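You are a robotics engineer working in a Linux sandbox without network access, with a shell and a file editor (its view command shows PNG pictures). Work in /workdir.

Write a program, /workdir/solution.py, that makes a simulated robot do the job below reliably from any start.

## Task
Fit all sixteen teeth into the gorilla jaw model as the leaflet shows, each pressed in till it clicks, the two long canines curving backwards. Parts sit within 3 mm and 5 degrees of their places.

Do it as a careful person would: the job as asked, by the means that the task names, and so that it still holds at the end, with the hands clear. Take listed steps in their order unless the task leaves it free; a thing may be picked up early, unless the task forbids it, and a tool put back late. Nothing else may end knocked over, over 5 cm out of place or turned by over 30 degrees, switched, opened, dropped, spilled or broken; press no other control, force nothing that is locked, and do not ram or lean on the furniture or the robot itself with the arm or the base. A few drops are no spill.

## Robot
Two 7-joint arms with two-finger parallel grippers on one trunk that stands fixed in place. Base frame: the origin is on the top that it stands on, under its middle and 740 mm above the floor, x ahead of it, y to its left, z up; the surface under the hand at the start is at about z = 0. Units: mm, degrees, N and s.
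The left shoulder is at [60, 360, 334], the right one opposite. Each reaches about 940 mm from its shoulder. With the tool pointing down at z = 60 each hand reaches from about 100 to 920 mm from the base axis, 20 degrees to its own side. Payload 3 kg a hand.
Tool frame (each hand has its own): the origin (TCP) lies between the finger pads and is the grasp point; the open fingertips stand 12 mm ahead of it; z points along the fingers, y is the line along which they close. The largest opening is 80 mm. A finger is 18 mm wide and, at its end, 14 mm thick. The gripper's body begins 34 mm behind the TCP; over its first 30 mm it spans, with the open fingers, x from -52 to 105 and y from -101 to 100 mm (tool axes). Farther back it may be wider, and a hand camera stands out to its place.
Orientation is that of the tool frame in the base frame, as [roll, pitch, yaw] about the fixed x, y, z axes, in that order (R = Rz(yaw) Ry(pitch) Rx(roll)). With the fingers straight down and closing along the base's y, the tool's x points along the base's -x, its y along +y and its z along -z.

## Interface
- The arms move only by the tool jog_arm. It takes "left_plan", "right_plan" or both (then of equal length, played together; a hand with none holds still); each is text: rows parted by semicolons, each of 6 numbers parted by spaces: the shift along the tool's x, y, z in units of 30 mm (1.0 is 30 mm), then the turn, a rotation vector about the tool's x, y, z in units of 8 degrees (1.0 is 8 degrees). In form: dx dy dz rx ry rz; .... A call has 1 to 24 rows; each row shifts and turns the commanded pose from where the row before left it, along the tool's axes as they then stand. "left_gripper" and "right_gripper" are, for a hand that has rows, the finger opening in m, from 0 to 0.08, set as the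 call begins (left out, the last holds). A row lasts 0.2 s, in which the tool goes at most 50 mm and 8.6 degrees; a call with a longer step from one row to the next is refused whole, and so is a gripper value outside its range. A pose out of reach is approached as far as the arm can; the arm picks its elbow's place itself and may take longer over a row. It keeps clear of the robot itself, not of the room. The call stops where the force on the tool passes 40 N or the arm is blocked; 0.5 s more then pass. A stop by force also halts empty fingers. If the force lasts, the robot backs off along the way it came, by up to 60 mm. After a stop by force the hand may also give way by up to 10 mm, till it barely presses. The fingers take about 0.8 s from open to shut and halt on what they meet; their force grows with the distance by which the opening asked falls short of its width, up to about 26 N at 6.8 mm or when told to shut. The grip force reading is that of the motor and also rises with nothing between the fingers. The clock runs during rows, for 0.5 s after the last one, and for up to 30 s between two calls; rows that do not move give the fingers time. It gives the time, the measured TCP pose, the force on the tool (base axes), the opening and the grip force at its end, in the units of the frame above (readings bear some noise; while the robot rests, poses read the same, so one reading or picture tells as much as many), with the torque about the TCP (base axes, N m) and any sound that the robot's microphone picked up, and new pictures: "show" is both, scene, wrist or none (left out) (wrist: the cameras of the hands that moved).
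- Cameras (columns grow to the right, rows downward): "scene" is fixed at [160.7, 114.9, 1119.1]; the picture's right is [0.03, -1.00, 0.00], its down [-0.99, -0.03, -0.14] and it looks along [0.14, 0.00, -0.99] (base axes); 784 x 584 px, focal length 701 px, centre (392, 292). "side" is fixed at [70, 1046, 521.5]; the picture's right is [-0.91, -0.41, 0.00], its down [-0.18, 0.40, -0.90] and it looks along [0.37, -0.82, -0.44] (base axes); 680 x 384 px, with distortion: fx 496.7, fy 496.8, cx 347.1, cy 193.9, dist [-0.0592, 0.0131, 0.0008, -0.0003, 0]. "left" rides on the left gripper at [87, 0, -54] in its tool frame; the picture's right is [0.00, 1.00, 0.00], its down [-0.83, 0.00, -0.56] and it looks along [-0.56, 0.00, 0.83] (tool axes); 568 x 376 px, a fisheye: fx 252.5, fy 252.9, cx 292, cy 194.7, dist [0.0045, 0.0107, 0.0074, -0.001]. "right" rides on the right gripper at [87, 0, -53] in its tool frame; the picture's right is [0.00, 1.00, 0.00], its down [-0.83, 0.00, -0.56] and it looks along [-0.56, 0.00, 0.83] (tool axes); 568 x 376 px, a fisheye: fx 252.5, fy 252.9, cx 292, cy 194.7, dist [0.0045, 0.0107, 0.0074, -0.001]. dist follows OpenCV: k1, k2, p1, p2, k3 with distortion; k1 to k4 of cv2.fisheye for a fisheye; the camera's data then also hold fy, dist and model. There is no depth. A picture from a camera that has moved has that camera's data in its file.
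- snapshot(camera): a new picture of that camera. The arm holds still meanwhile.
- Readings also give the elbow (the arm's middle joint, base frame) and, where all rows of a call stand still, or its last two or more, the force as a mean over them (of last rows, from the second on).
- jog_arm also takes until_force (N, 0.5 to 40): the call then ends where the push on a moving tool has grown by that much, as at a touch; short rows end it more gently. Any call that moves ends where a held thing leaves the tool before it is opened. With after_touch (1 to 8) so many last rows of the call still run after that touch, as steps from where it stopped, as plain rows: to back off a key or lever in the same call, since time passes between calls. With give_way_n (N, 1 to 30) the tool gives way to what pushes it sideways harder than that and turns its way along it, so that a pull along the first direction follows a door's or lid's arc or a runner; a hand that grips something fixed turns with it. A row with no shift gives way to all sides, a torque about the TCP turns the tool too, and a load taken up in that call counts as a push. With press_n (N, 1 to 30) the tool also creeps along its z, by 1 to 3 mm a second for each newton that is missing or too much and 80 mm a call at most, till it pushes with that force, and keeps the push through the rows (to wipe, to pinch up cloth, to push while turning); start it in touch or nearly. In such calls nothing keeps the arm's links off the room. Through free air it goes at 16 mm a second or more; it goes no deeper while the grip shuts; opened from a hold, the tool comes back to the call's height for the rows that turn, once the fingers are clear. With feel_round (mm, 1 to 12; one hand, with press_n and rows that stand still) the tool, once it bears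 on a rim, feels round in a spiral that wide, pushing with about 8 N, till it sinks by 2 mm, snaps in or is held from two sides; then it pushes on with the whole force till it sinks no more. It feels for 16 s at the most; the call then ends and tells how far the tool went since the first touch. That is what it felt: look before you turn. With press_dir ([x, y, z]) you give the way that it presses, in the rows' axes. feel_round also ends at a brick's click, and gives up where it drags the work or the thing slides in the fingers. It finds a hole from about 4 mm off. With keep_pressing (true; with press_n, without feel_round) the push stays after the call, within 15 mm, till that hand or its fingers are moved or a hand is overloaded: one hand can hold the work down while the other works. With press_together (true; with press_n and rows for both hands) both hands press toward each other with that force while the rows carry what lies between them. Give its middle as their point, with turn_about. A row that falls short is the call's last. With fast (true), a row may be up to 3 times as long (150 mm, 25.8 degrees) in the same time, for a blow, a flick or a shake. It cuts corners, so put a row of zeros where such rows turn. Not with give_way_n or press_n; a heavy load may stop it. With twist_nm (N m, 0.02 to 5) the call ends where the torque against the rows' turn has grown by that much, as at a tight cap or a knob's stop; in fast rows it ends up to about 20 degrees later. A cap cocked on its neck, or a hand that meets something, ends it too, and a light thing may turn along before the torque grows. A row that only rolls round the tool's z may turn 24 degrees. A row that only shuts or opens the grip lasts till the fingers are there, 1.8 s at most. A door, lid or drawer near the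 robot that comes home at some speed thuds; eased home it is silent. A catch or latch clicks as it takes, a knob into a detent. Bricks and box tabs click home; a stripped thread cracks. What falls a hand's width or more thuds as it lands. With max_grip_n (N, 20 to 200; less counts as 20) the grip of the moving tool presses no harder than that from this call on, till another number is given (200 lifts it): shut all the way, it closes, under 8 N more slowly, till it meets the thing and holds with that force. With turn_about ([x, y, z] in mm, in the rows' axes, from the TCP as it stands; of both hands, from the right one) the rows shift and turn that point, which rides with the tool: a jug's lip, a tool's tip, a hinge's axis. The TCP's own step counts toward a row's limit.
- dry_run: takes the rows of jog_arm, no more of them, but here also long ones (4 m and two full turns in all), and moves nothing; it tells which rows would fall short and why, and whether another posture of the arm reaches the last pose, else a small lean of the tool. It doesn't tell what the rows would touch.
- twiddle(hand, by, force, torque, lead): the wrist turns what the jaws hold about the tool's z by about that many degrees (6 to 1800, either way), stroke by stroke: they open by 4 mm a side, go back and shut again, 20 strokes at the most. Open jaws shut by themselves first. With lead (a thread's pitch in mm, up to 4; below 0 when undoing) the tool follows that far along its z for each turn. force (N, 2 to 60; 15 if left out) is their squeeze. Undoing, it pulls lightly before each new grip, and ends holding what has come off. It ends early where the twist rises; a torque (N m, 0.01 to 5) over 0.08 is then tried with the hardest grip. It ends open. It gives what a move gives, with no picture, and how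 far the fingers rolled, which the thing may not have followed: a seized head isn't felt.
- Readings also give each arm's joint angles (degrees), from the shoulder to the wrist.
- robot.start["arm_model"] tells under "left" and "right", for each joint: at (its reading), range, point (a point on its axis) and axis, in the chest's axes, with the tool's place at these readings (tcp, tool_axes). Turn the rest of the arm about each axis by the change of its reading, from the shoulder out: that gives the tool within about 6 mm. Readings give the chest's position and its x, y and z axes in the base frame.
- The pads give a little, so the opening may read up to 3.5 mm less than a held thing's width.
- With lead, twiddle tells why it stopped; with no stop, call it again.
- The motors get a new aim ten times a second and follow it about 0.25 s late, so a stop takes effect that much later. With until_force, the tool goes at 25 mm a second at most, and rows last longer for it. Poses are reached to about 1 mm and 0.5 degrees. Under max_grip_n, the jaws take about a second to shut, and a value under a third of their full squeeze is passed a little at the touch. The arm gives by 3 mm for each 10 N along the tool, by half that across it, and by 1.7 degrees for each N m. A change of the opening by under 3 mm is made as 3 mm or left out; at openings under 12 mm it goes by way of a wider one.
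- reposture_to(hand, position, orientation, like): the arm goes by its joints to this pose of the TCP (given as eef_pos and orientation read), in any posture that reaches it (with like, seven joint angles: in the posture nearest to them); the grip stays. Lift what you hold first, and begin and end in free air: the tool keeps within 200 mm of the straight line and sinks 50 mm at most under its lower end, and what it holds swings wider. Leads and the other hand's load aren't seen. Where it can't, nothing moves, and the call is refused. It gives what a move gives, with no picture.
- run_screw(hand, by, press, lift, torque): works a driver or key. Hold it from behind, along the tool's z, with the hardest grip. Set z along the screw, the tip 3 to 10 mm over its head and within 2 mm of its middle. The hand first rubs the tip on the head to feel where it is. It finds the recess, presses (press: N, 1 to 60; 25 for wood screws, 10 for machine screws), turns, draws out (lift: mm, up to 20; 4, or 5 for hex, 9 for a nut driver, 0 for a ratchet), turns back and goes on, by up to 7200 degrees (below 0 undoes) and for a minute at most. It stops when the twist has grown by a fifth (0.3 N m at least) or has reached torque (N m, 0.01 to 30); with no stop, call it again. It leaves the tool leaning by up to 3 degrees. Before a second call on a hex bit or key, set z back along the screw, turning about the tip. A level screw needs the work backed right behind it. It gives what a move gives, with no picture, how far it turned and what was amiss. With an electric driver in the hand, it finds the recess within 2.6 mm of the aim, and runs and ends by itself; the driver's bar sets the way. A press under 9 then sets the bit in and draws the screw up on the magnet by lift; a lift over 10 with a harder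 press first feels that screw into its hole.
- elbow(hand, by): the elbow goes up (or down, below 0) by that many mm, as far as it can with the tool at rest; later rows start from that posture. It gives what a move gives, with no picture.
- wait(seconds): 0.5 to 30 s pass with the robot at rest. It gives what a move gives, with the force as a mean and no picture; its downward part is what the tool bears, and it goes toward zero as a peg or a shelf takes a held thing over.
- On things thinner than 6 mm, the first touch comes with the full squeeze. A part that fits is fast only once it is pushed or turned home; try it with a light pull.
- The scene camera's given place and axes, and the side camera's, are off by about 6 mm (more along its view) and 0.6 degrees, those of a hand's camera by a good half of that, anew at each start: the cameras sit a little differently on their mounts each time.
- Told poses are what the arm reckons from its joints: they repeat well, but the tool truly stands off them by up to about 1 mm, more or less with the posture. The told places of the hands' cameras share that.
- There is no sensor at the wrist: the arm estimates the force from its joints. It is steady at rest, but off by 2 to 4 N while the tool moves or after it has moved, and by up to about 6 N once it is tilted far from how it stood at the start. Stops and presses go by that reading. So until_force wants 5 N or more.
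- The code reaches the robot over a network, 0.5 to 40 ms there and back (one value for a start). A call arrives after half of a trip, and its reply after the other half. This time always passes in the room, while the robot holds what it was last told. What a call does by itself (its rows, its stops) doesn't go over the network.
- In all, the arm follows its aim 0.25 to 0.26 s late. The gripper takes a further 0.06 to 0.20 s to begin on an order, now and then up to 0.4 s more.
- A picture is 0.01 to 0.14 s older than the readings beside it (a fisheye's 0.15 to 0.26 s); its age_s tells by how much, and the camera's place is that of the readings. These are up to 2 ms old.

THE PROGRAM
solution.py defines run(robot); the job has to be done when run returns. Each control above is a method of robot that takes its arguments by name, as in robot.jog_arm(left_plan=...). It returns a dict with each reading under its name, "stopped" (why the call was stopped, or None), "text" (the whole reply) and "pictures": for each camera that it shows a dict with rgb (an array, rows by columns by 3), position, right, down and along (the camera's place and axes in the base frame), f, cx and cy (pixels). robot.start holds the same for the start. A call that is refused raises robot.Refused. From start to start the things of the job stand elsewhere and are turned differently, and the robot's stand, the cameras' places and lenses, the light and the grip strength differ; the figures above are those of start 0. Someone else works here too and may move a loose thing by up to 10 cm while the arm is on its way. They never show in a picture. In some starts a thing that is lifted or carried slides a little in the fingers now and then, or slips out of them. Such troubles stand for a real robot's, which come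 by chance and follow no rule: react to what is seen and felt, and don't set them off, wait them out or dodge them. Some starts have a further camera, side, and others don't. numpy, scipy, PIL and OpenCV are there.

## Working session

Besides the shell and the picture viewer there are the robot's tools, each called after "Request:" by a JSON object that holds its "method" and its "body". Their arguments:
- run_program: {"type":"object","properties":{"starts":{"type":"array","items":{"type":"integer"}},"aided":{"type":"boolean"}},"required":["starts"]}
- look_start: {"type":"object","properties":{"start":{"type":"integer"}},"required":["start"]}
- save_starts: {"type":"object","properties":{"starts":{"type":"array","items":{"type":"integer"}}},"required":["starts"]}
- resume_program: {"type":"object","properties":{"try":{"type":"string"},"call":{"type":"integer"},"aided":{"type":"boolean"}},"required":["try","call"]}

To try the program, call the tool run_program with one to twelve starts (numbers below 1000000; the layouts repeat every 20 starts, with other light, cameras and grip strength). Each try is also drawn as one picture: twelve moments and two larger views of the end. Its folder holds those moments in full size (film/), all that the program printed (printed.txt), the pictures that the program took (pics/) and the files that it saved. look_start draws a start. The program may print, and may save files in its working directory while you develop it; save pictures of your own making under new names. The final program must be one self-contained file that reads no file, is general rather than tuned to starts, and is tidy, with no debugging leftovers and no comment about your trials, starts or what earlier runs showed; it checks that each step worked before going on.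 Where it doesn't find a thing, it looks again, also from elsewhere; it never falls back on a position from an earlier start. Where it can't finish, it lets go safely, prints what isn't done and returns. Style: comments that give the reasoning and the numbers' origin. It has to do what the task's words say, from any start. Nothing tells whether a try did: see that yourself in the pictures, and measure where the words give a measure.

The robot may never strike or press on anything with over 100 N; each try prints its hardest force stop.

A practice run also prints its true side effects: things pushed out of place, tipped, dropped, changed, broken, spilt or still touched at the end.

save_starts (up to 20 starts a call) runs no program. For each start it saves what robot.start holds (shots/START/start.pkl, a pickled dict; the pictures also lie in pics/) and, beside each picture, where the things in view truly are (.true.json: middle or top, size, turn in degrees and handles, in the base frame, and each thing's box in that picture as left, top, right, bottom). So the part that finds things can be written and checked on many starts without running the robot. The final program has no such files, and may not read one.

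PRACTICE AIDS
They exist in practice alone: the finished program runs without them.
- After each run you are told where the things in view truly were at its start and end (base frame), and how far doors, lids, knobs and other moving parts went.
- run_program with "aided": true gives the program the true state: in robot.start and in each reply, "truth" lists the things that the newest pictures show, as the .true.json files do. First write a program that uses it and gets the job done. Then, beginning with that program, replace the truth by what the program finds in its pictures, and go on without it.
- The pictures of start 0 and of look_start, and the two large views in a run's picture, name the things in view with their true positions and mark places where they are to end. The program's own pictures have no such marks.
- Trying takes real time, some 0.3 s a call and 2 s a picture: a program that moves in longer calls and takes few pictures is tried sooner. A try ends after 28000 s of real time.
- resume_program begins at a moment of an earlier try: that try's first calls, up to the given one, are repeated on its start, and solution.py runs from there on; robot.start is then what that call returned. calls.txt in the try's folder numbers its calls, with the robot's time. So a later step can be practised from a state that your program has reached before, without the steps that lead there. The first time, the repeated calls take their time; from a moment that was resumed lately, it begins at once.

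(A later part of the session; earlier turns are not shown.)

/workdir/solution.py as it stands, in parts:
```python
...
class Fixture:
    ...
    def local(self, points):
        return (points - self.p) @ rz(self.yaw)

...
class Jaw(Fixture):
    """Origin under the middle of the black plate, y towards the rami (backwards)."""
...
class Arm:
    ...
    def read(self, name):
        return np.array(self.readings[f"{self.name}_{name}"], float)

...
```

Request:
{"method": "run_program", "body": {"starts": [255,256,257,258,259,260,261,262,263,264,265,268]}}

```text
start 255: the program ran to its end; ended at 1709 s after 1055 calls; force stops 0; side effects: none; picture: runs/059_start255/film.png
truly, at the start (base frame, mm): gorilla jaw model middle [335.0, 86.0, 47.0], turned -84.0 degrees; molar tooth middle [503.0, 374.0, 11.0], turned -140.0 degrees; incisor tooth middle [356.0, 429.0, 9.0], turned -179.0 degrees; canine tooth middle [209.0, 309.0, 11.0], turned 72.0 degrees; premolar tooth middle [532.0, 97.0, 10.0], turned 28.0 degrees; molar tooth middle [504.0, 297.0, 12.0], turned -158.0 degrees; incisor tooth middle [512.0, 429.0, 9.0], turned 86.0 degrees; molar tooth middle [517.0, 237.0, 12.0], turned 97.0 degrees; premolar tooth middle [280.0, 240.0, 10.0], turned -161.0 degrees; molar tooth middle [506.0, -160.0, 11.0], turned 18.0 degrees; premolar tooth middle [295.0, -157.0, 10.0], turned -141.0 degrees; incisor tooth middle [460.0, -317.0, 7.0], turned -125.0 degrees; molar tooth middle [521.0, -278.0, 11.0], turned -27.0 degrees; premolar tooth middle [525.0, -77.0, 10.0], turned -149.0 degrees; canine tooth middle [237.0, -69.0, 11.0], turned 159.0 degrees; molar tooth middle [465.0, -73.0, 11.0], turned -117.0 degrees
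truly, at the end (base frame, mm): gorilla jaw model middle [335.0, 87.0, 47.0], turned -84.0 degrees; molar tooth middle [392.0, 43.0, 52.0], turned 97.0 degrees; incisor tooth middle [236.0, 103.0, 55.0], turned -84.0 degrees; canine tooth middle [257.0, 30.0, 63.0], turned -83.0 degrees; premolar tooth middle [272.0, 131.0, 53.0], turned 94.0 degrees; molar tooth middle [351.0, 139.0, 52.0], turned -84.0 degrees; incisor tooth middle [236.0, 86.0, 55.0], turned -84.0 degrees; molar tooth middle [331.0, 36.0, 52.0], turned 95.0 degrees; premolar tooth middle [283.0, 31.0, 53.0], turned 96.0 degrees; molar tooth middle [362.0, 40.0, 52.0], turned 96.0 degrees; premolar tooth middle [294.0, 133.0, 53.0], turned 96.0 degrees; incisor tooth middle [238.0, 68.0, 55.0], turned 98.0 degrees; molar tooth middle [381.0, 142.0, 52.0], turned -84.0 degrees; premolar tooth middle [305.0, 34.0, 53.0], turned -84.0 degrees; canine tooth middle [247.0, 127.0, 63.0], turned -85.0 degrees; molar tooth middle [321.0, 136.0, 52.0], turned -85.0 degrees
All sixteen teeth have clicked home.

start 256: the program ran to its end; ended at 2262 s after 1283 calls; force stops 0; side effects: none; picture: runs/059_start256/film.png
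truly, at the start (base frame, mm): gorilla jaw model middle [354.0, -12.0, 47.0], turned 91.0 degrees; molar tooth middle [449.0, 361.0, 11.0], turned -143.0 degrees; incisor tooth middle [496.0, 250.0, 7.0], turned 134.0 degrees; canine tooth middle [248.0, 351.0, 11.0], turned -147.0 degrees; premolar tooth middle [509.0, 284.0, 10.0], turned -42.0 degrees; molar tooth middle [451.0, 112.0, 12.0], turned -42.0 degrees; incisor tooth middle [180.0, 348.0, 9.0], turned -23.0 degrees; molar tooth middle [276.0, 158.0, 12.0], turned -137.0 degrees; premolar tooth middle [481.0, 174.0, 10.0], turned -95.0 degrees; molar tooth middle [335.0, -321.0, 11.0], turned 112.0 degrees; premolar tooth middle [535.0, -183.0, 10.0], turned 55.0 degrees; incisor tooth middle [472.0, -169.0, 7.0], turned -96.0 degrees; molar tooth middle [435.0, -413.0, 11.0], turned 96.0 degrees; premolar tooth middle [295.0, -371.0, 10.0], turned -27.0 degrees; canine tooth middle [291.0, -275.0, 11.0], turned 138.0 degrees; molar tooth middle [301.0, -180.0, 11.0], turned 108.0 degrees
truly, at the end (base frame, mm): gorilla jaw model middle [354.0, -12.0, 47.0], turned 91.0 degrees; molar tooth middle [303.0, -63.0, 52.0], turned -89.0 degrees; incisor tooth middle [453.0, -1.0, 55.0], turned -89.0 degrees; canine tooth middle [437.0, 39.0, 63.0], turned 92.0 degrees; premolar tooth middle [411.0, 39.0, 53.0], turned -88.0 degrees; molar tooth middle [334.0, -63.0, 52.0], turned -89.0 degrees; incisor tooth middle [451.0, -37.0, 55.0], turned 91.0 degrees; molar tooth middle [362.0, 38.0, 52.0], turned -89.0 degrees; premolar tooth middle [389.0, 39.0, 53.0], turned -89.0 degrees; molar tooth middle [364.0, -62.0, 52.0], turned -89.0 degrees; premolar tooth middle [413.0, -61.0, 53.0], turned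 -90.0 degrees; incisor tooth middle [453.0, -19.0, 55.0], turned 92.0 degrees; molar tooth middle [332.0, 37.0, 52.0], turned 92.0 degrees; premolar tooth middle [391.0, -61.0, 53.0], turned -90.0 degrees; canine tooth middle [439.0, -59.0, 63.0], turned 91.0 degrees; molar tooth middle [301.0, 37.0, 52.0], turned 92.0 degrees
Beginning anew: from close by, there is no room to take the molar.
Beginning anew: the incisor didn't come along.
Beginning anew: the incisor didn't come along.
All sixteen teeth have clicked home.

start 257: the program ran to its end; ended at 1973 s after 1156 calls; force stops 0; side effects: none; picture: runs/059_start257/film.png
truly, at the start (base frame, mm): gorilla jaw model middle [407.0, -4.0, 47.0], turned -92.0 degrees; molar tooth middle [312.0, 168.0, 11.0], turned 52.0 degrees; incisor tooth middle [295.0, 293.0, 9.0], turned -96.0 degrees; canine tooth middle [379.0, 370.0, 11.0], turned -145.0 degrees; premolar tooth middle [499.0, 200.0, 10.0], turned -152.0 degrees; molar tooth middle [377.0, 399.0, 12.0], turned -101.0 degrees; incisor tooth middle [380.0, 114.0, 9.0], turned 29.0 degrees; molar tooth middle [345.0, 358.0, 12.0], turned 26.0 degrees; premolar tooth middle [482.0, 267.0, 10.0], turned 4.0 degrees; molar tooth middle [501.0, -302.0, 11.0], turned -41.0 degrees; premolar tooth middle [329.0, -403.0, 10.0], turned 66.0 degrees; incisor tooth middle [327.0, -290.0, 7.0], turned -123.0 degrees; molar tooth middle [252.0, -149.0, 11.0], turned 156.0 degrees; premolar tooth middle [522.0, -211.0, 10.0], turned 123.0 degrees; canine tooth middle [253.0, -199.0, 11.0], turned 120.0 degrees; molar tooth middle [480.0, -134.0, 11.0], turned -5.0 degrees
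truly, at the end (base frame, mm): gorilla jaw model middle [407.0, -4.0, 47.0], turned -92.0 degrees; molar tooth middle [460.0, 44.0, 52.0], turned -94.0 degrees; incisor tooth middle [308.0, -10.0, 55.0], turned -91.0 degrees; canine tooth middle [321.0, -51.0, 63.0], turned -92.0 degrees; premolar tooth middle [370.0, -53.0, 53.0], turned -92.0 degrees; molar tooth middle [457.0, -56.0, 52.0], turned 89.0 degrees; incisor tooth middle [311.0, 25.0, 55.0], turned -91.0 degrees; molar tooth middle [430.0, 45.0, 52.0], turned -92.0 degrees; premolar tooth middle [347.0, -53.0, 53.0], turned -93.0 degrees; molar tooth middle [399.0, 46.0, 52.0], turned -92.0 degrees; premolar tooth middle [373.0, 47.0, 53.0], turned -93.0 degrees; incisor tooth middle [309.0, -28.0, 55.0], turned 88.0 degrees; molar tooth middle [427.0, -55.0, 52.0], turned 89.0 degrees; premolar tooth middle [350.0, 47.0, 53.0], turned -92.0 degrees; canine tooth middle [325.0, 47.0, 63.0], turned -94.0 degrees; molar tooth middle [396.0, -54.0, 52.0], turned 89.0 degrees
Beginning anew: from close by, there is no room to take the molar.
All sixteen teeth have clicked home.

start 258: the program ran to its end; ended at 2070 s after 1219 calls; force stops 0; side effects: none; picture: runs/059_start258/film.png
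truly, at the start (base frame, mm): gorilla jaw model middle [373.0, 40.0, 47.0], turned -90.0 degrees; molar tooth middle [340.0, 464.0, 11.0], turned 0.0 degrees; incisor tooth middle [440.0, 271.0, 9.0], turned 24.0 degrees; canine tooth middle [505.0, 384.0, 11.0], turned 66.0 degrees; premolar tooth middle [290.0, 277.0, 10.0], turned -178.0 degrees; molar tooth middle [433.0, 221.0, 12.0], turned 44.0 degrees; incisor tooth middle [440.0, 193.0, 9.0], turned -54.0 degrees; molar tooth middle [316.0, 416.0, 12.0], turned 136.0 degrees; premolar tooth middle [255.0, 195.0, 10.0], turned -107.0 degrees; molar tooth middle [485.0, -245.0, 11.0], turned -126.0 degrees; premolar tooth middle [418.0, -384.0, 10.0], turned -153.0 degrees; incisor tooth middle [273.0, -88.0, 7.0], turned -16.0 degrees; molar tooth middle [270.0, -326.0, 11.0], turned 104.0 degrees; premolar tooth middle [439.0, -308.0, 10.0], turned -58.0 degrees; canine tooth middle [463.0, -107.0, 11.0], turned -14.0 degrees; molar tooth middle [227.0, -144.0, 11.0], turned 117.0 degrees
truly, at the end (base frame, mm): gorilla jaw model middle [373.0, 40.0, 47.0], turned -90.0 degrees; molar tooth middle [364.0, -10.0, 52.0], turned 90.0 degrees; incisor tooth middle [276.0, 14.0, 55.0], turned -90.0 degrees; canine tooth middle [289.0, -8.0, 63.0], turned -91.0 degrees; premolar tooth middle [315.0, -10.0, 53.0], turned 90.0 degrees; molar tooth middle [394.0, 90.0, 52.0], turned 89.0 degrees; incisor tooth middle [274.0, 49.0, 55.0], turned 90.0 degrees; molar tooth middle [425.0, 90.0, 52.0], turned 89.0 degrees; premolar tooth middle [337.0, -10.0, 53.0], turned 91.0 degrees; molar tooth middle [425.0, -10.0, 52.0], turned 89.0 degrees; premolar tooth middle [337.0, 90.0, 53.0], turned 90.0 degrees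; incisor tooth middle [274.0, 32.0, 55.0], turned 91.0 degrees; molar tooth middle [364.0, 90.0, 52.0], turned 88.0 degrees; premolar tooth middle [315.0, 90.0, 53.0], turned 88.0 degrees; canine tooth middle [289.0, 90.0, 63.0], turned -91.0 degrees; molar tooth middle [394.0, -10.0, 52.0], turned 90.0 degrees
Beginning anew: the hand met something on its way down to the molar.
Beginning anew: the tooth slipped out.
Beginning anew: the plan for the canine doesn't settle.
All sixteen teeth have clicked home.

start 259: the program ran to its end; ended at 1953 s after 1143 calls; force stops 0; side effects: none; picture: runs/059_start259/film.png
truly, at the start (base frame, mm): gorilla jaw model middle [297.0, -22.0, 47.0], turned -83.0 degrees; molar tooth middle [389.0, 417.0, 11.0], turned -161.0 degrees; incisor tooth middle [358.0, 91.0, 9.0], turned 114.0 degrees; canine tooth middle [266.0, 241.0, 11.0], turned 84.0 degrees; premolar tooth middle [499.0, -76.0, 10.0], turned -97.0 degrees; molar tooth middle [295.0, 156.0, 12.0], turned 91.0 degrees; incisor tooth middle [469.0, 392.0, 9.0], turned -41.0 degrees; molar tooth middle [471.0, 159.0, 13.0], turned -113.0 degrees; premolar tooth middle [406.0, 372.0, 10.0], turned -8.0 degrees; molar tooth middle [275.0, -298.0, 11.0], turned 78.0 degrees; premolar tooth middle [280.0, -201.0, 10.0], turned -17.0 degrees; incisor tooth middle [462.0, -414.0, 7.0], turned 164.0 degrees; molar tooth middle [511.0, -30.0, 11.0], turned 87.0 degrees; premolar tooth middle [391.0, -404.0, 10.0], turned -33.0 degrees; canine tooth middle [467.0, -286.0, 11.0], turned -97.0 degrees; molar tooth middle [490.0, -162.0, 11.0], turned 108.0 degrees
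truly, at the end (base frame, mm): gorilla jaw model middle [297.0, -22.0, 47.0], turned -83.0 degrees; molar tooth middle [324.0, -69.0, 52.0], turned 98.0 degrees; incisor tooth middle [200.0, -43.0, 55.0], turned -82.0 degrees; canine tooth middle [207.0, 16.0, 63.0], turned -82.0 degrees; premolar tooth middle [233.0, 20.0, 53.0], turned 97.0 degrees; molar tooth middle [312.0, 31.0, 52.0], turned 97.0 degrees; incisor tooth middle [204.0, -61.0, 55.0], turned -82.0 degrees; molar tooth middle [281.0, 27.0, 52.0], turned 97.0 degrees; premolar tooth middle [268.0, -76.0, 53.0], turned -81.0 degrees; molar tooth middle [294.0, -73.0, 52.0], turned 98.0 degrees; premolar tooth middle [246.0, -79.0, 53.0], turned -83.0 degrees; incisor tooth middle [197.0, -8.0, 55.0], turned -82.0 degrees; molar tooth middle [355.0, -65.0, 52.0], turned 98.0 degrees; premolar tooth middle [255.0, 23.0, 53.0], turned 96.0 degrees; canine tooth middle [220.0, -81.0, 63.0], turned -82.0 degrees; molar tooth middle [342.0, 34.0, 52.0], turned -83.0 degrees
Beginning anew: from close by, there is no room to take the molar.
Beginning anew: from close by, there is no room to take the premolar.
Beginning anew: the incisor isn't where it was.
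All sixteen teeth have clicked home.

start 260: the program ran to its end; ended at 2056 s after 1188 calls; force stops 0; side effects: none; picture: runs/059_start260/film.png
truly, at the start (base frame, mm): gorilla jaw model middle [263.0, 138.0, 47.0], turned 99.0 degrees; molar tooth middle [323.0, 343.0, 11.0], turned 59.0 degrees; incisor tooth middle [472.0, 367.0, 7.0], turned 156.0 degrees; canine tooth middle [468.0, 590.0, 11.0], turned 41.0 degrees; premolar tooth middle [476.0, 393.0, 10.0], turned 3.0 degrees; molar tooth middle [302.0, 430.0, 12.0], turned 6.0 degrees; incisor tooth middle [530.0, 376.0, 9.0], turned 90.0 degrees; molar tooth middle [339.0, 498.0, 12.0], turned -173.0 degrees; premolar tooth middle [511.0, 264.0, 10.0], turned 136.0 degrees; molar tooth middle [335.0, -188.0, 11.0], turned -134.0 degrees; premolar tooth middle [277.0, -150.0, 10.0], turned 123.0 degrees; incisor tooth middle [319.0, -27.0, 7.0], turned 150.0 degrees; molar tooth middle [524.0, -125.0, 11.0], turned -16.0 degrees; premolar tooth middle [515.0, -202.0, 10.0], turned -57.0 degrees; canine tooth middle [455.0, 91.0, 11.0], turned 175.0 degrees; molar tooth middle [533.0, 44.0, 11.0], turned 162.0 degrees
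truly, at the end (base frame, mm): gorilla jaw model middle [262.0, 138.0, 47.0], turned 99.0 degrees; molar tooth middle [279.0, 90.0, 52.0], turned 99.0 degrees; incisor tooth middle [362.0, 127.0, 55.0], turned -80.0 degrees; canine tooth middle [353.0, 103.0, 63.0], turned 99.0 degrees; premolar tooth middle [312.0, 197.0, 53.0], turned -82.0 degrees; molar tooth middle [249.0, 85.0, 52.0], turned 99.0 degrees; incisor tooth middle [361.0, 145.0, 55.0], turned -80.0 degrees; molar tooth middle [203.0, 179.0, 52.0], turned -81.0 degrees; premolar tooth middle [305.0, 94.0, 53.0], turned -82.0 degrees; molar tooth middle [219.0, 81.0, 52.0], turned 98.0 degrees; premolar tooth middle [328.0, 98.0, 53.0], turned -81.0 degrees; incisor tooth middle [359.0, 162.0, 55.0], turned 99.0 degrees; molar tooth middle [264.0, 189.0, 52.0], turned 99.0 degrees; premolar tooth middle [290.0, 193.0, 53.0], turned -81.0 degrees; canine tooth middle [338.0, 200.0, 63.0], turned 99.0 degrees; molar tooth middle [234.0, 184.0, 52.0], turned 99.0 degrees
Beginning anew: the fingers missed the molar.
Beginning anew: the premolar didn't come along.
Beginning anew: from close by, there is no room to take the premolar.
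Beginning anew: from close by, there is no room to take the premolar.
Beginning anew: the incisor isn't where it was.
All sixteen teeth have clicked home.

start 261: the program ran to its end; ended at 1723 s after 1070 calls; force stops 0; side effects: none; picture: runs/059_start261/film.png
truly, at the start (base frame, mm): gorilla jaw model middle [294.0, -56.0, 47.0], turned -103.0 degrees; molar tooth middle [308.0, 107.0, 12.0], turned -118.0 degrees; incisor tooth middle [471.0, -181.0, 9.0], turned 32.0 degrees; canine tooth middle [509.0, -9.0, 11.0], turned 118.0 degrees; premolar tooth middle [418.0, 337.0, 10.0], turned -105.0 degrees; molar tooth middle [484.0, 168.0, 12.0], turned -45.0 degrees; incisor tooth middle [325.0, 352.0, 9.0], turned -7.0 degrees; molar tooth middle [297.0, 314.0, 12.0], turned 100.0 degrees; premolar tooth middle [486.0, 40.0, 10.0], turned 160.0 degrees; molar tooth middle [442.0, -448.0, 11.0], turned 61.0 degrees; premolar tooth middle [479.0, -307.0, 10.0], turned -89.0 degrees; incisor tooth middle [533.0, -300.0, 7.0], turned 4.0 degrees; molar tooth middle [298.0, -257.0, 11.0], turned 64.0 degrees; premolar tooth middle [331.0, -378.0, 10.0], turned -80.0 degrees; canine tooth middle [558.0, -464.0, 11.0], turned -142.0 degrees; molar tooth middle [342.0, -451.0, 11.0], turned -161.0 degrees
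truly, at the end (base frame, mm): gorilla jaw model middle [294.0, -56.0, 47.0], turned -103.0 degrees; molar tooth middle [273.0, -103.0, 52.0], turned -103.0 degrees; incisor tooth middle [200.0, -25.0, 55.0], turned -101.0 degrees; canine tooth middle [223.0, 11.0, 63.0], turned -103.0 degrees; premolar tooth middle [248.0, -96.0, 53.0], turned -103.0 degrees; molar tooth middle [303.0, -110.0, 52.0], turned 77.0 degrees; incisor tooth middle [196.0, -42.0, 55.0], turned -102.0 degrees; molar tooth middle [356.0, -19.0, 52.0], turned 76.0 degrees; premolar tooth middle [271.0, 1.0, 53.0], turned -104.0 degrees; molar tooth middle [333.0, -117.0, 52.0], turned 78.0 degrees; premolar tooth middle [249.0, 6.0, 53.0], turned 77.0 degrees; incisor tooth middle [193.0, -60.0, 55.0], turned 77.0 degrees; molar tooth middle [296.0, -5.0, 52.0], turned -104.0 degrees; premolar tooth middle [226.0, -91.0, 53.0], turned -104.0 degrees; canine tooth middle [201.0, -84.0, 63.0], turned -105.0 degrees; molar tooth middle [326.0, -12.0, 52.0], turned -104.0 degrees
Beginning anew: from close by, there is no room to take the incisor.
Beginning anew: from close by, there is no room to take the incisor.
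Beginning anew: the tooth slipped out.
All sixteen teeth have clicked home.

start 262: the program ran to its end; ended at 1849 s after 1099 calls; force stops 0; side effects: none; picture: runs/059_start262/film.png
truly, at the start (base frame, mm): gorilla jaw model middle [423.0, -10.0, 47.0], turned -90.0 degrees; molar tooth middle [474.0, 247.0, 11.0], turned 92.0 degrees; incisor tooth middle [321.0, 139.0, 9.0], turned -105.0 degrees; canine tooth middle [483.0, 437.0, 11.0], turned 171.0 degrees; premolar tooth middle [295.0, 266.0, 10.0], turned 76.0 degrees; molar tooth middle [494.0, 308.0, 12.0], turned -122.0 degrees; incisor tooth middle [467.0, 180.0, 7.0], turned 129.0 degrees; molar tooth middle [440.0, 136.0, 13.0], turned 109.0 degrees; premolar tooth middle [290.0, 127.0, 10.0], turned 64.0 degrees; molar tooth middle [291.0, -272.0, 11.0], turned -5.0 degrees; premolar tooth middle [310.0, -178.0, 10.0], turned -121.0 degrees; incisor tooth middle [329.0, -363.0, 7.0], turned 17.0 degrees; molar tooth middle [520.0, -305.0, 11.0], turned 98.0 degrees; premolar tooth middle [436.0, -405.0, 10.0], turned 162.0 degrees; canine tooth middle [532.0, -197.0, 11.0], turned -111.0 degrees; molar tooth middle [497.0, -269.0, 11.0], turned -101.0 degrees
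truly, at the end (base frame, mm): gorilla jaw model middle [423.0, -10.0, 47.0], turned -90.0 degrees; molar tooth middle [414.0, 40.0, 52.0], turned 90.0 degrees; incisor tooth middle [326.0, 17.0, 55.0], turned -90.0 degrees; canine tooth middle [339.0, 39.0, 63.0], turned -90.0 degrees; premolar tooth middle [387.0, 40.0, 53.0], turned -90.0 degrees; molar tooth middle [414.0, -60.0, 52.0], turned 90.0 degrees; incisor tooth middle [326.0, -37.0, 55.0], turned 92.0 degrees; molar tooth middle [444.0, 40.0, 52.0], turned -90.0 degrees; premolar tooth middle [365.0, 40.0, 53.0], turned -91.0 degrees; molar tooth middle [444.0, -60.0, 52.0], turned 89.0 degrees; premolar tooth middle [365.0, -60.0, 53.0], turned -91.0 degrees; incisor tooth middle [324.0, -1.0, 55.0], turned 92.0 degrees; molar tooth middle [475.0, 40.0, 52.0], turned -91.0 degrees; premolar tooth middle [387.0, -60.0, 53.0], turned -92.0 degrees; canine tooth middle [339.0, -59.0, 63.0], turned -92.0 degrees; molar tooth middle [475.0, -60.0, 52.0], turned -91.0 degrees
Beginning anew: from close by, there is no room to take the molar.
All sixteen teeth have clicked home.

start 263: the program ran to its end; ended at 2190 s after 1230 calls; force stops 0; side effects: none; picture: runs/059_start263/film.png
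truly, at the start (base frame, mm): gorilla jaw model middle [379.0, 145.0, 47.0], turned -82.0 degrees; molar tooth middle [310.0, 297.0, 11.0], turned -34.0 degrees; incisor tooth middle [457.0, 534.0, 7.0], turned -95.0 degrees; canine tooth middle [343.0, 437.0, 11.0], turned 120.0 degrees; premolar tooth middle [482.0, 348.0, 10.0], turned -171.0 degrees; molar tooth middle [518.0, 402.0, 12.0], turned 10.0 degrees; incisor tooth middle [323.0, 383.0, 7.0], turned -75.0 degrees; molar tooth middle [486.0, 428.0, 12.0], turned -88.0 degrees; premolar tooth middle [435.0, 520.0, 10.0], turned 30.0 degrees; molar tooth middle [381.0, -253.0, 11.0], turned -152.0 degrees; premolar tooth middle [528.0, 0.0, 10.0], turned 74.0 degrees; incisor tooth middle [478.0, -198.0, 7.0], turned 106.0 degrees; molar tooth middle [477.0, -32.0, 11.0], turned -171.0 degrees; premolar tooth middle [328.0, -274.0, 10.0], turned 96.0 degrees; canine tooth middle [304.0, -166.0, 11.0], turned -50.0 degrees; molar tooth middle [490.0, -96.0, 11.0], turned -82.0 degrees
truly, at the end (base frame, mm): gorilla jaw model middle [380.0, 146.0, 47.0], turned -82.0 degrees; molar tooth middle [408.0, 99.0, 52.0], turned -82.0 degrees; incisor tooth middle [288.0, 106.0, 55.0], turned -82.0 degrees; canine tooth middle [304.0, 85.0, 63.0], turned -82.0 degrees; premolar tooth middle [329.0, 88.0, 53.0], turned -82.0 degrees; molar tooth middle [424.0, 203.0, 52.0], turned -83.0 degrees; incisor tooth middle [280.0, 158.0, 55.0], turned -83.0 degrees; molar tooth middle [378.0, 95.0, 52.0], turned -81.0 degrees; premolar tooth middle [315.0, 187.0, 53.0], turned -82.0 degrees; molar tooth middle [394.0, 198.0, 52.0], turned -82.0 degrees; premolar tooth middle [337.0, 190.0, 53.0], turned -83.0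 degrees; incisor tooth middle [281.0, 141.0, 55.0], turned 98.0 degrees; molar tooth middle [438.0, 104.0, 52.0], turned 98.0 degrees; premolar tooth middle [352.0, 91.0, 53.0], turned 99.0 degrees; canine tooth middle [290.0, 182.0, 63.0], turned -83.0 degrees; molar tooth middle [364.0, 194.0, 52.0], turned -82.0 degrees
Beginning anew: the tooth slipped out.
Beginning anew: from close by, there is no room to take the incisor.
Beginning anew: from close by, there is no room to take the incisor.
Beginning anew: the canine can't be brought anywhere as it is held.
Beginning anew: from close by, there is no room to take the canine.
All sixteen teeth have clicked home.

start 264: the program ran to its end; ended at 1833 s after 1101 calls; force stops 0; side effects: none; picture: runs/059_start264/film.png
truly, at the start (base frame, mm): gorilla jaw model middle [359.0, 65.0, 47.0], turned 100.0 degrees; molar tooth middle [519.0, 313.0, 11.0], turned -60.0 degrees; incisor tooth middle [360.0, 239.0, 7.0], turned 144.0 degrees; canine tooth middle [358.0, 500.0, 11.0], turned -115.0 degrees; premolar tooth middle [420.0, 216.0, 10.0], turned 171.0 degrees; molar tooth middle [302.0, 455.0, 11.0], turned -170.0 degrees; incisor tooth middle [457.0, 361.0, 9.0], turned 39.0 degrees; molar tooth middle [301.0, 324.0, 12.0], turned -48.0 degrees; premolar tooth middle [524.0, 252.0, 10.0], turned 83.0 degrees; molar tooth middle [492.0, -320.0, 11.0], turned -7.0 degrees; premolar tooth middle [326.0, -275.0, 10.0], turned -105.0 degrees; incisor tooth middle [460.0, -193.0, 7.0], turned 88.0 degrees; molar tooth middle [299.0, -97.0, 11.0], turned 84.0 degrees; premolar tooth middle [479.0, -112.0, 10.0], turned 27.0 degrees; canine tooth middle [234.0, -194.0, 11.0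], turned 130.0 degrees; molar tooth middle [231.0, -136.0, 11.0], turned 114.0 degrees
truly, at the end (base frame, mm): gorilla jaw model middle [359.0, 65.0, 47.0], turned 100.0 degrees; molar tooth middle [377.0, 17.0, 52.0], turned -79.0 degrees; incisor tooth middle [458.0, 73.0, 55.0], turned -81.0 degrees; canine tooth middle [434.0, 127.0, 63.0], turned 101.0 degrees; premolar tooth middle [386.0, 120.0, 53.0], turned -80.0 degrees; molar tooth middle [330.0, 111.0, 52.0], turned 100.0 degrees; incisor tooth middle [455.0, 90.0, 55.0], turned 98.0 degrees; molar tooth middle [360.0, 116.0, 52.0], turned 99.0 degrees; premolar tooth middle [403.0, 22.0, 53.0], turned -81.0 degrees; molar tooth middle [316.0, 7.0, 52.0], turned -81.0 degrees; premolar tooth middle [425.0, 26.0, 53.0], turned 100.0 degrees; incisor tooth middle [450.0, 108.0, 55.0], turned 101.0 degrees; molar tooth middle [347.0, 12.0, 52.0], turned -80.0 degrees; premolar tooth middle [408.0, 124.0, 53.0], turned 100.0 degrees; canine tooth middle [450.0, 31.0, 63.0], turned 100.0 degrees; molar tooth middle [300.0, 106.0, 52.0], turned 99.0 degrees
All sixteen teeth have clicked home.

start 265: the program ran to its end; ended at 1727 s after 1079 calls; force stops 0; side effects: none; picture: runs/059_start265/film.png
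truly, at the start (base frame, mm): gorilla jaw model middle [432.0, 121.0, 47.0], turned 94.0 degrees; molar tooth middle [374.0, 328.0, 28.0], turned -6.0 degrees; incisor tooth middle [330.0, 374.0, 7.0], turned 39.0 degrees; canine tooth middle [462.0, 269.0, 11.0], turned 127.0 degrees; premolar tooth middle [365.0, 265.0, 10.0], turned 127.0 degrees; molar tooth middle [519.0, 432.0, 12.0], turned -3.0 degrees; incisor tooth middle [329.0, 529.0, 9.0], turned -57.0 degrees; molar tooth middle [294.0, 323.0, 12.0], turned -163.0 degrees; premolar tooth middle [405.0, 518.0, 10.0], turned -146.0 degrees; molar tooth middle [338.0, -263.0, 11.0], turned 154.0 degrees; premolar tooth middle [337.0, -16.0, 10.0], turned -87.0 degrees; incisor tooth middle [284.0, -100.0, 7.0], turned 134.0 degrees; molar tooth middle [333.0, -206.0, 11.0], turned -93.0 degrees; premolar tooth middle [515.0, -245.0, 10.0], turned 155.0 degrees; canine tooth middle [434.0, -87.0, 39.0], turned 1.0 degrees; molar tooth middle [514.0, -150.0, 11.0], turned -106.0 degrees
truly, at the end (base frame, mm): gorilla jaw model middle [432.0, 121.0, 47.0], turned 94.0 degrees; molar tooth middle [384.0, 67.0, 52.0], turned 93.0 degrees; incisor tooth middle [530.0, 136.0, 55.0], turned -86.0 degrees; canine tooth middle [512.0, 175.0, 63.0], turned 95.0 degrees; premolar tooth middle [493.0, 75.0, 53.0], turned 92.0 degrees; molar tooth middle [414.0, 69.0, 52.0], turned -86.0 degrees; incisor tooth middle [527.0, 154.0, 55.0], turned -87.0 degrees; molar tooth middle [444.0, 71.0, 52.0], turned -86.0 degrees; premolar tooth middle [486.0, 175.0, 53.0], turned 93.0 degrees; molar tooth middle [377.0, 167.0, 52.0], turned 94.0 degrees; premolar tooth middle [464.0, 173.0, 53.0], turned 93.0 degrees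; incisor tooth middle [530.0, 101.0, 55.0], turned 95.0 degrees; molar tooth middle [407.0, 169.0, 52.0], turned 93.0 degrees; premolar tooth middle [471.0, 73.0, 53.0], turned 94.0 degrees; canine tooth middle [519.0, 78.0, 63.0], turned 92.0 degrees; molar tooth middle [438.0, 171.0, 52.0], turned 94.0 degrees
All sixteen teeth have clicked home.

start 268: the program ran to its end; ended at 1974 s after 1177 calls; force stops 0; side effects: none; picture: runs/059_start268/film.png
truly, at the start (base frame, mm): gorilla jaw model middle [373.0, 140.0, 47.0], turned -90.0 degrees; molar tooth middle [328.0, 551.0, 11.0], turned -46.0 degrees; incisor tooth middle [277.0, 429.0, 9.0], turned -115.0 degrees; canine tooth middle [295.0, 288.0, 11.0], turned 151.0 degrees; premolar tooth middle [239.0, 288.0, 10.0], turned 104.0 degrees; molar tooth middle [432.0, 512.0, 12.0], turned -152.0 degrees; incisor tooth middle [512.0, 293.0, 9.0], turned 174.0 degrees; molar tooth middle [294.0, 481.0, 11.0], turned 57.0 degrees; premolar tooth middle [434.0, 349.0, 10.0], turned 125.0 degrees; molar tooth middle [357.0, 12.0, 11.0], turned 130.0 degrees; premolar tooth middle [270.0, -166.0, 10.0], turned 173.0 degrees; incisor tooth middle [473.0, -180.0, 7.0], turned 59.0 degrees; molar tooth middle [475.0, -130.0, 11.0], turned 17.0 degrees; premolar tooth middle [282.0, -10.0, 10.0], turned 96.0 degrees; canine tooth middle [384.0, -87.0, 39.0], turned 6.0 degrees; molar tooth middle [377.0, -248.0, 11.0], turned 114.0 degrees
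truly, at the end (base frame, mm): gorilla jaw model middle [373.0, 140.0, 47.0], turned -90.0 degrees; molar tooth middle [394.0, 90.0, 52.0], turned 91.0 degrees; incisor tooth middle [274.0, 150.0, 55.0], turned -91.0 degrees; canine tooth middle [289.0, 190.0, 63.0], turned -91.0 degrees; premolar tooth middle [315.0, 90.0, 53.0], turned -91.0 degrees; molar tooth middle [364.0, 90.0, 52.0], turned 90.0 degrees; incisor tooth middle [276.0, 167.0, 55.0], turned -91.0 degrees; molar tooth middle [364.0, 190.0, 52.0], turned -90.0 degrees; premolar tooth middle [337.0, 90.0, 53.0], turned -92.0 degrees; molar tooth middle [395.0, 190.0, 52.0], turned -91.0 degrees; premolar tooth middle [338.0, 190.0, 53.0], turned -91.0 degrees; incisor tooth middle [274.0, 132.0, 55.0], turned -91.0 degrees; molar tooth middle [425.0, 190.0, 52.0], turned 90.0 degrees; premolar tooth middle [315.0, 190.0, 53.0], turned -91.0 degrees; canine tooth middle [289.0, 92.0, 63.0], turned -91.0 degrees; molar tooth middle [425.0, 90.0, 52.0], turned 90.0 degrees
Beginning anew: from close by, there is no room to take the incisor.
All sixteen teeth have clicked home.
```

```bash
cd /workdir; ls runs/059_start255 runs/059_start255/film; cmp solution.py dev/final_059.py && echo same
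cat > /tmp/chk.py <<'E'
import numpy as np
exec(open('/workdir/solution.py').read())
D={255:"335 87 -84|m392 43 52 97;i236 103 55 -84;c257 30 63 -83;p272 131 53 94;m351 139 52 -84;i236 86 55 -84;m331 36 52 95;p283 31 53 96;m362 40 52 96;p294 133 53 96;i238 68 55 98;m381 142 52 -84;p305 34 53 -84;c247 127 63 -85;m321 136 52 -85",
256:"354 -12 91|m303 -63 52 -89;i453 -1 55 -89;c437 39 63 92;p411 39 53 -88;m334 -63 52 -89;i451 -37 55 91;m362 38 52 -89;p389 39 53 -89;m364 -62 52 -89;p413 -61 53 -90;i453 -19 55 92;m332 37 52 92;p391 -61 53 -90;c439 -59 63 91;m301 37 52 92",
257:"407 -4 -92|m460 44 52 -94;i308 -10 55 -91;c321 -51 63 -92;p370 -53 53 -92;m457 -56 52 89;i311 25 55 -91;m430 45 52 -92;p347 -53 53 -93;m399 46 52 -92;p373 47 53 -93;i309 -28 55 88;m427 -55 52 89;p350 47 53 -92;c325 47 63 -94;m396 -54 52 89",
258:"373 40 -90|m364 -10 52 90;i276 14 55 -90;c289 -8 63 -91;p315 -10 53 90;m394 90 52 89;i274 49 55 90;m425 90 52 89;p337 -10 53 91;m425 -10 52 89;p337 90 53 90;i274 32 55 91;m364 90 52 88;p315 90 53 88;c289 90 63 -91;m394 -10 52 90",
259:"297 -22 -83|m324 -69 52 98;i200 -43 55 -82;c207 16 63 -82;p233 20 53 97;m312 31 52 97;i204 -61 55 -82;m281 27 52 97;p268 -76 53 -81;m294 -73 52 98;p246 -79 53 -83;i197 -8 55 -82;m355 -65 52 98;p255 23 53 96;c220 -81 63 -82;m342 34 52 -83",
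260:"262 138 99|m279 90 52 99;i362 127 55 -80;c353 103 63 99;p312 197 53 -82;m249 85 52 99;i361 145 55 -80;m203 179 52 -81;p305 94 53 -82;m219 81 52 98;p328 98 53 -81;i359 162 55 99;m264 189 52 99;p290 193 53 -81;c338 200 63 99;m234 184 52 99",
261:"294 -56 -103|m273 -103 52 -103;i200 -25 55 -101;c223 11 63 -103;p248 -96 53 -103;m303 -110 52 77;i196 -42 55 -102;m356 -19 52 76;p271 1 53 -104;m333 -117 52 78;p249 6 53 77;i193 -60 55 77;m296 -5 52 -104;p226 -91 53 -104;c201 -84 63 -105;m326 -12 52 -104",
262:"423 -10 -90|m414 40 52 90;i326 17 55 -90;c339 39 63 -90;p387 40 53 -90;m414 -60 52 90;i326 -37 55 92;m444 40 52 -90;p365 40 53 -91;m444 -60 52 89;p365 -60 53 -91;i324 -1 55 92;m475 40 52 -91;p387 -60 53 -92;c339 -59 63 -92;m475 -60 52 -91",
263:"380 146 -82|m408 99 52 -82;i288 106 55 -82;c304 85 63 -82;p329 88 53 -82;m424 203 52 -83;i280 158 55 -83;m378 95 52 -81;p315 187 53 -82;m394 198 52 -82;p337 190 53 -83;i281 141 55 98;m438 104 52 98;p352 91 53 99;c290 182 63 -83;m364 194 52 -82",
264:"359 65 100|m377 17 52 -79;i458 73 55 -81;c434 127 63 101;p386 120 53 -80;m330 111 52 100;i455 90 55 98;m360 116 52 99;p403 22 53 -81;m316 7 52 -81;p425 26 53 100;i450 108 55 101;m347 12 52 -80;p408 124 53 100;c450 31 63 100;m300 106 52 99",
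265:"432 121 94|m384 67 52 93;i530 136 55 -86;c512 175 63 95;p493 75 53 92;m414 69 52 -86;i527 154 55 -87;m444 71 52 -86;p486 175 53 93;m377 167 52 94;p464 173 53 93;i530 101 55 95;m407 169 52 93;p471 73 53 94;c519 78 63 92;m438 171 52 94",
268:"373 140 -90|m394 90 52 91;i274 150 55 -91;c289 190 63 -91;p315 90 53 -91;m364 90 52 90;i276 167 55 -91;m364 190 52 -90;p337 90 53 -92;m395 190 52 -91;p338 190 53 -91;i274 132 55 -91;m425 190 52 90;p315 190 53 -91;c289 92 63 -91;m425 90 52 90"}
for s,t in D.items():
    j,ts=t.split('|'); x,y,a=map(float,j.split()); jaw=Jaw(a,np.array([x,y,0]),Jaw.SOCKETS); worst=[0,0]; used=set()
    for e in ts.split(';'):
        k=e[0]; X,Y,Z,A=map(float,e[1:].split()); l=jaw.local(np.array([X,Y,0]))[:2]
        d,i=min((np.hypot(*(l-(h.x,h.y))),i) for i,h in enumerate(jaw.holes) if h.kind[0]==k); used.add(i)
        m=360 if k=='c' else 180; worst=[max(worst[0],d),max(worst[1],abs((A-a+m/2)%m-m/2))]
    print(s,len(used),'worst mm %.1f deg %.0f'%tuple(worst))
E
python /tmp/chk.py
```

```text
runs/059_start255:
calls.txt
film
film.png
pics
printed.txt
solution.py

runs/059_start255/film:
00_0s.png
01_48s.png
02_111s.png
03_164s.png
04_265s.png
05_410s.png
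06_622s.png
07_808s.png
08_997s.png
09_1165s.png
10_1445s.png
11_1709s.png
same
255 15 worst mm 1.6 deg 2
256 15 worst mm 1.5 deg 1
257 15 worst mm 1.9 deg 2
258 15 worst mm 2.0 deg 2
259 15 worst mm 1.4 deg 2
260 15 worst mm 1.2 deg 1
261 15 worst mm 1.8 deg 2
262 15 worst mm 1.0 deg 2
263 15 worst mm 1.8 deg 1
264 15 worst mm 2.0 deg 2
265 15 worst mm 1.8 deg 2
268 15 worst mm 2.0 deg 2
```

View /workdir/runs/059_start263/film.png

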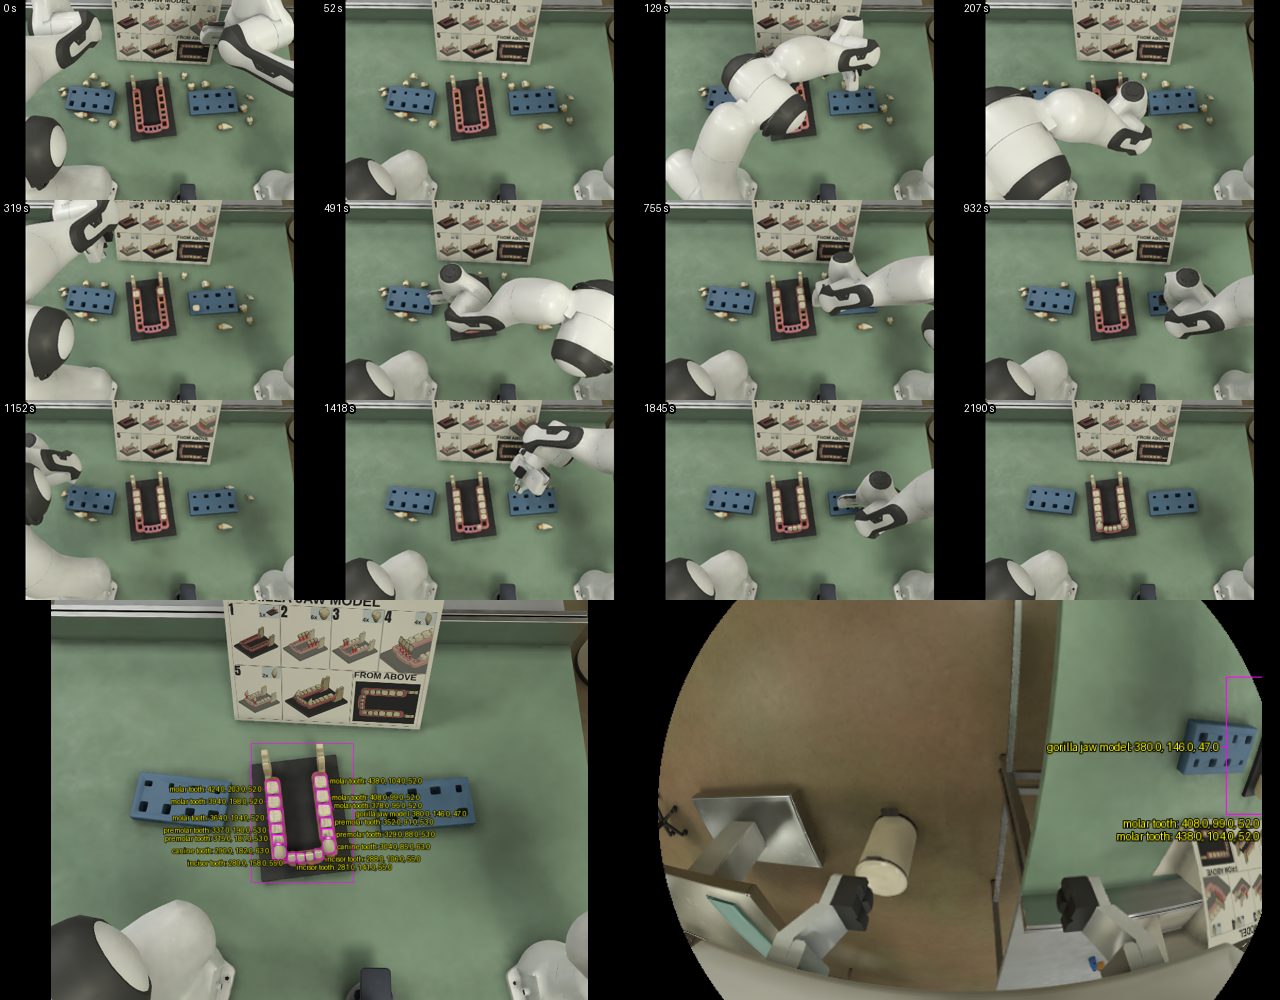

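```bash
cd /workdir; python - <<'E'
import glob,cv2,numpy as np
ims=[]
for r in sorted(glob.glob('runs/059_*')):
    fs=sorted(glob.glob(r+'/film/*.png')); im=cv2.imread(fs[-1]); f=im.astype(float)+1
    m=((f[...,2]/f[...,1]>1.45)&(f[...,2]>90)&(f[...,0]>.85*f[...,1])).astype(np.float32)
    s=cv2.blur(m,(90,130))+.3*cv2.GaussianBlur(m,(0,0),50); y,x=np.unravel_index(s.argmax(),s.shape)
    c=cv2.getRectSubPix(im,(150,190),(float(x),float(y))); c=cv2.resize(c,None,fx=2.2,fy=2.2,interpolation=cv2.INTER_CUBIC)
    cv2.putText(c,r[-3:],(4,16),0,.6,(0,255,255),2); ims.append(c)
cv2.imwrite('v/end059.png',np.vstack([np.hstack(ims[i:i+4]) for i in (0,4,8)]))
E
grep -n -i 'start[s ]\|trial\|earlier\|debug\|truth\|TODO' solution.py | grep '#\|"""' | head -20
```

```text
1176:        # A hole that a tooth hid from the start is of that tooth's kind.
```

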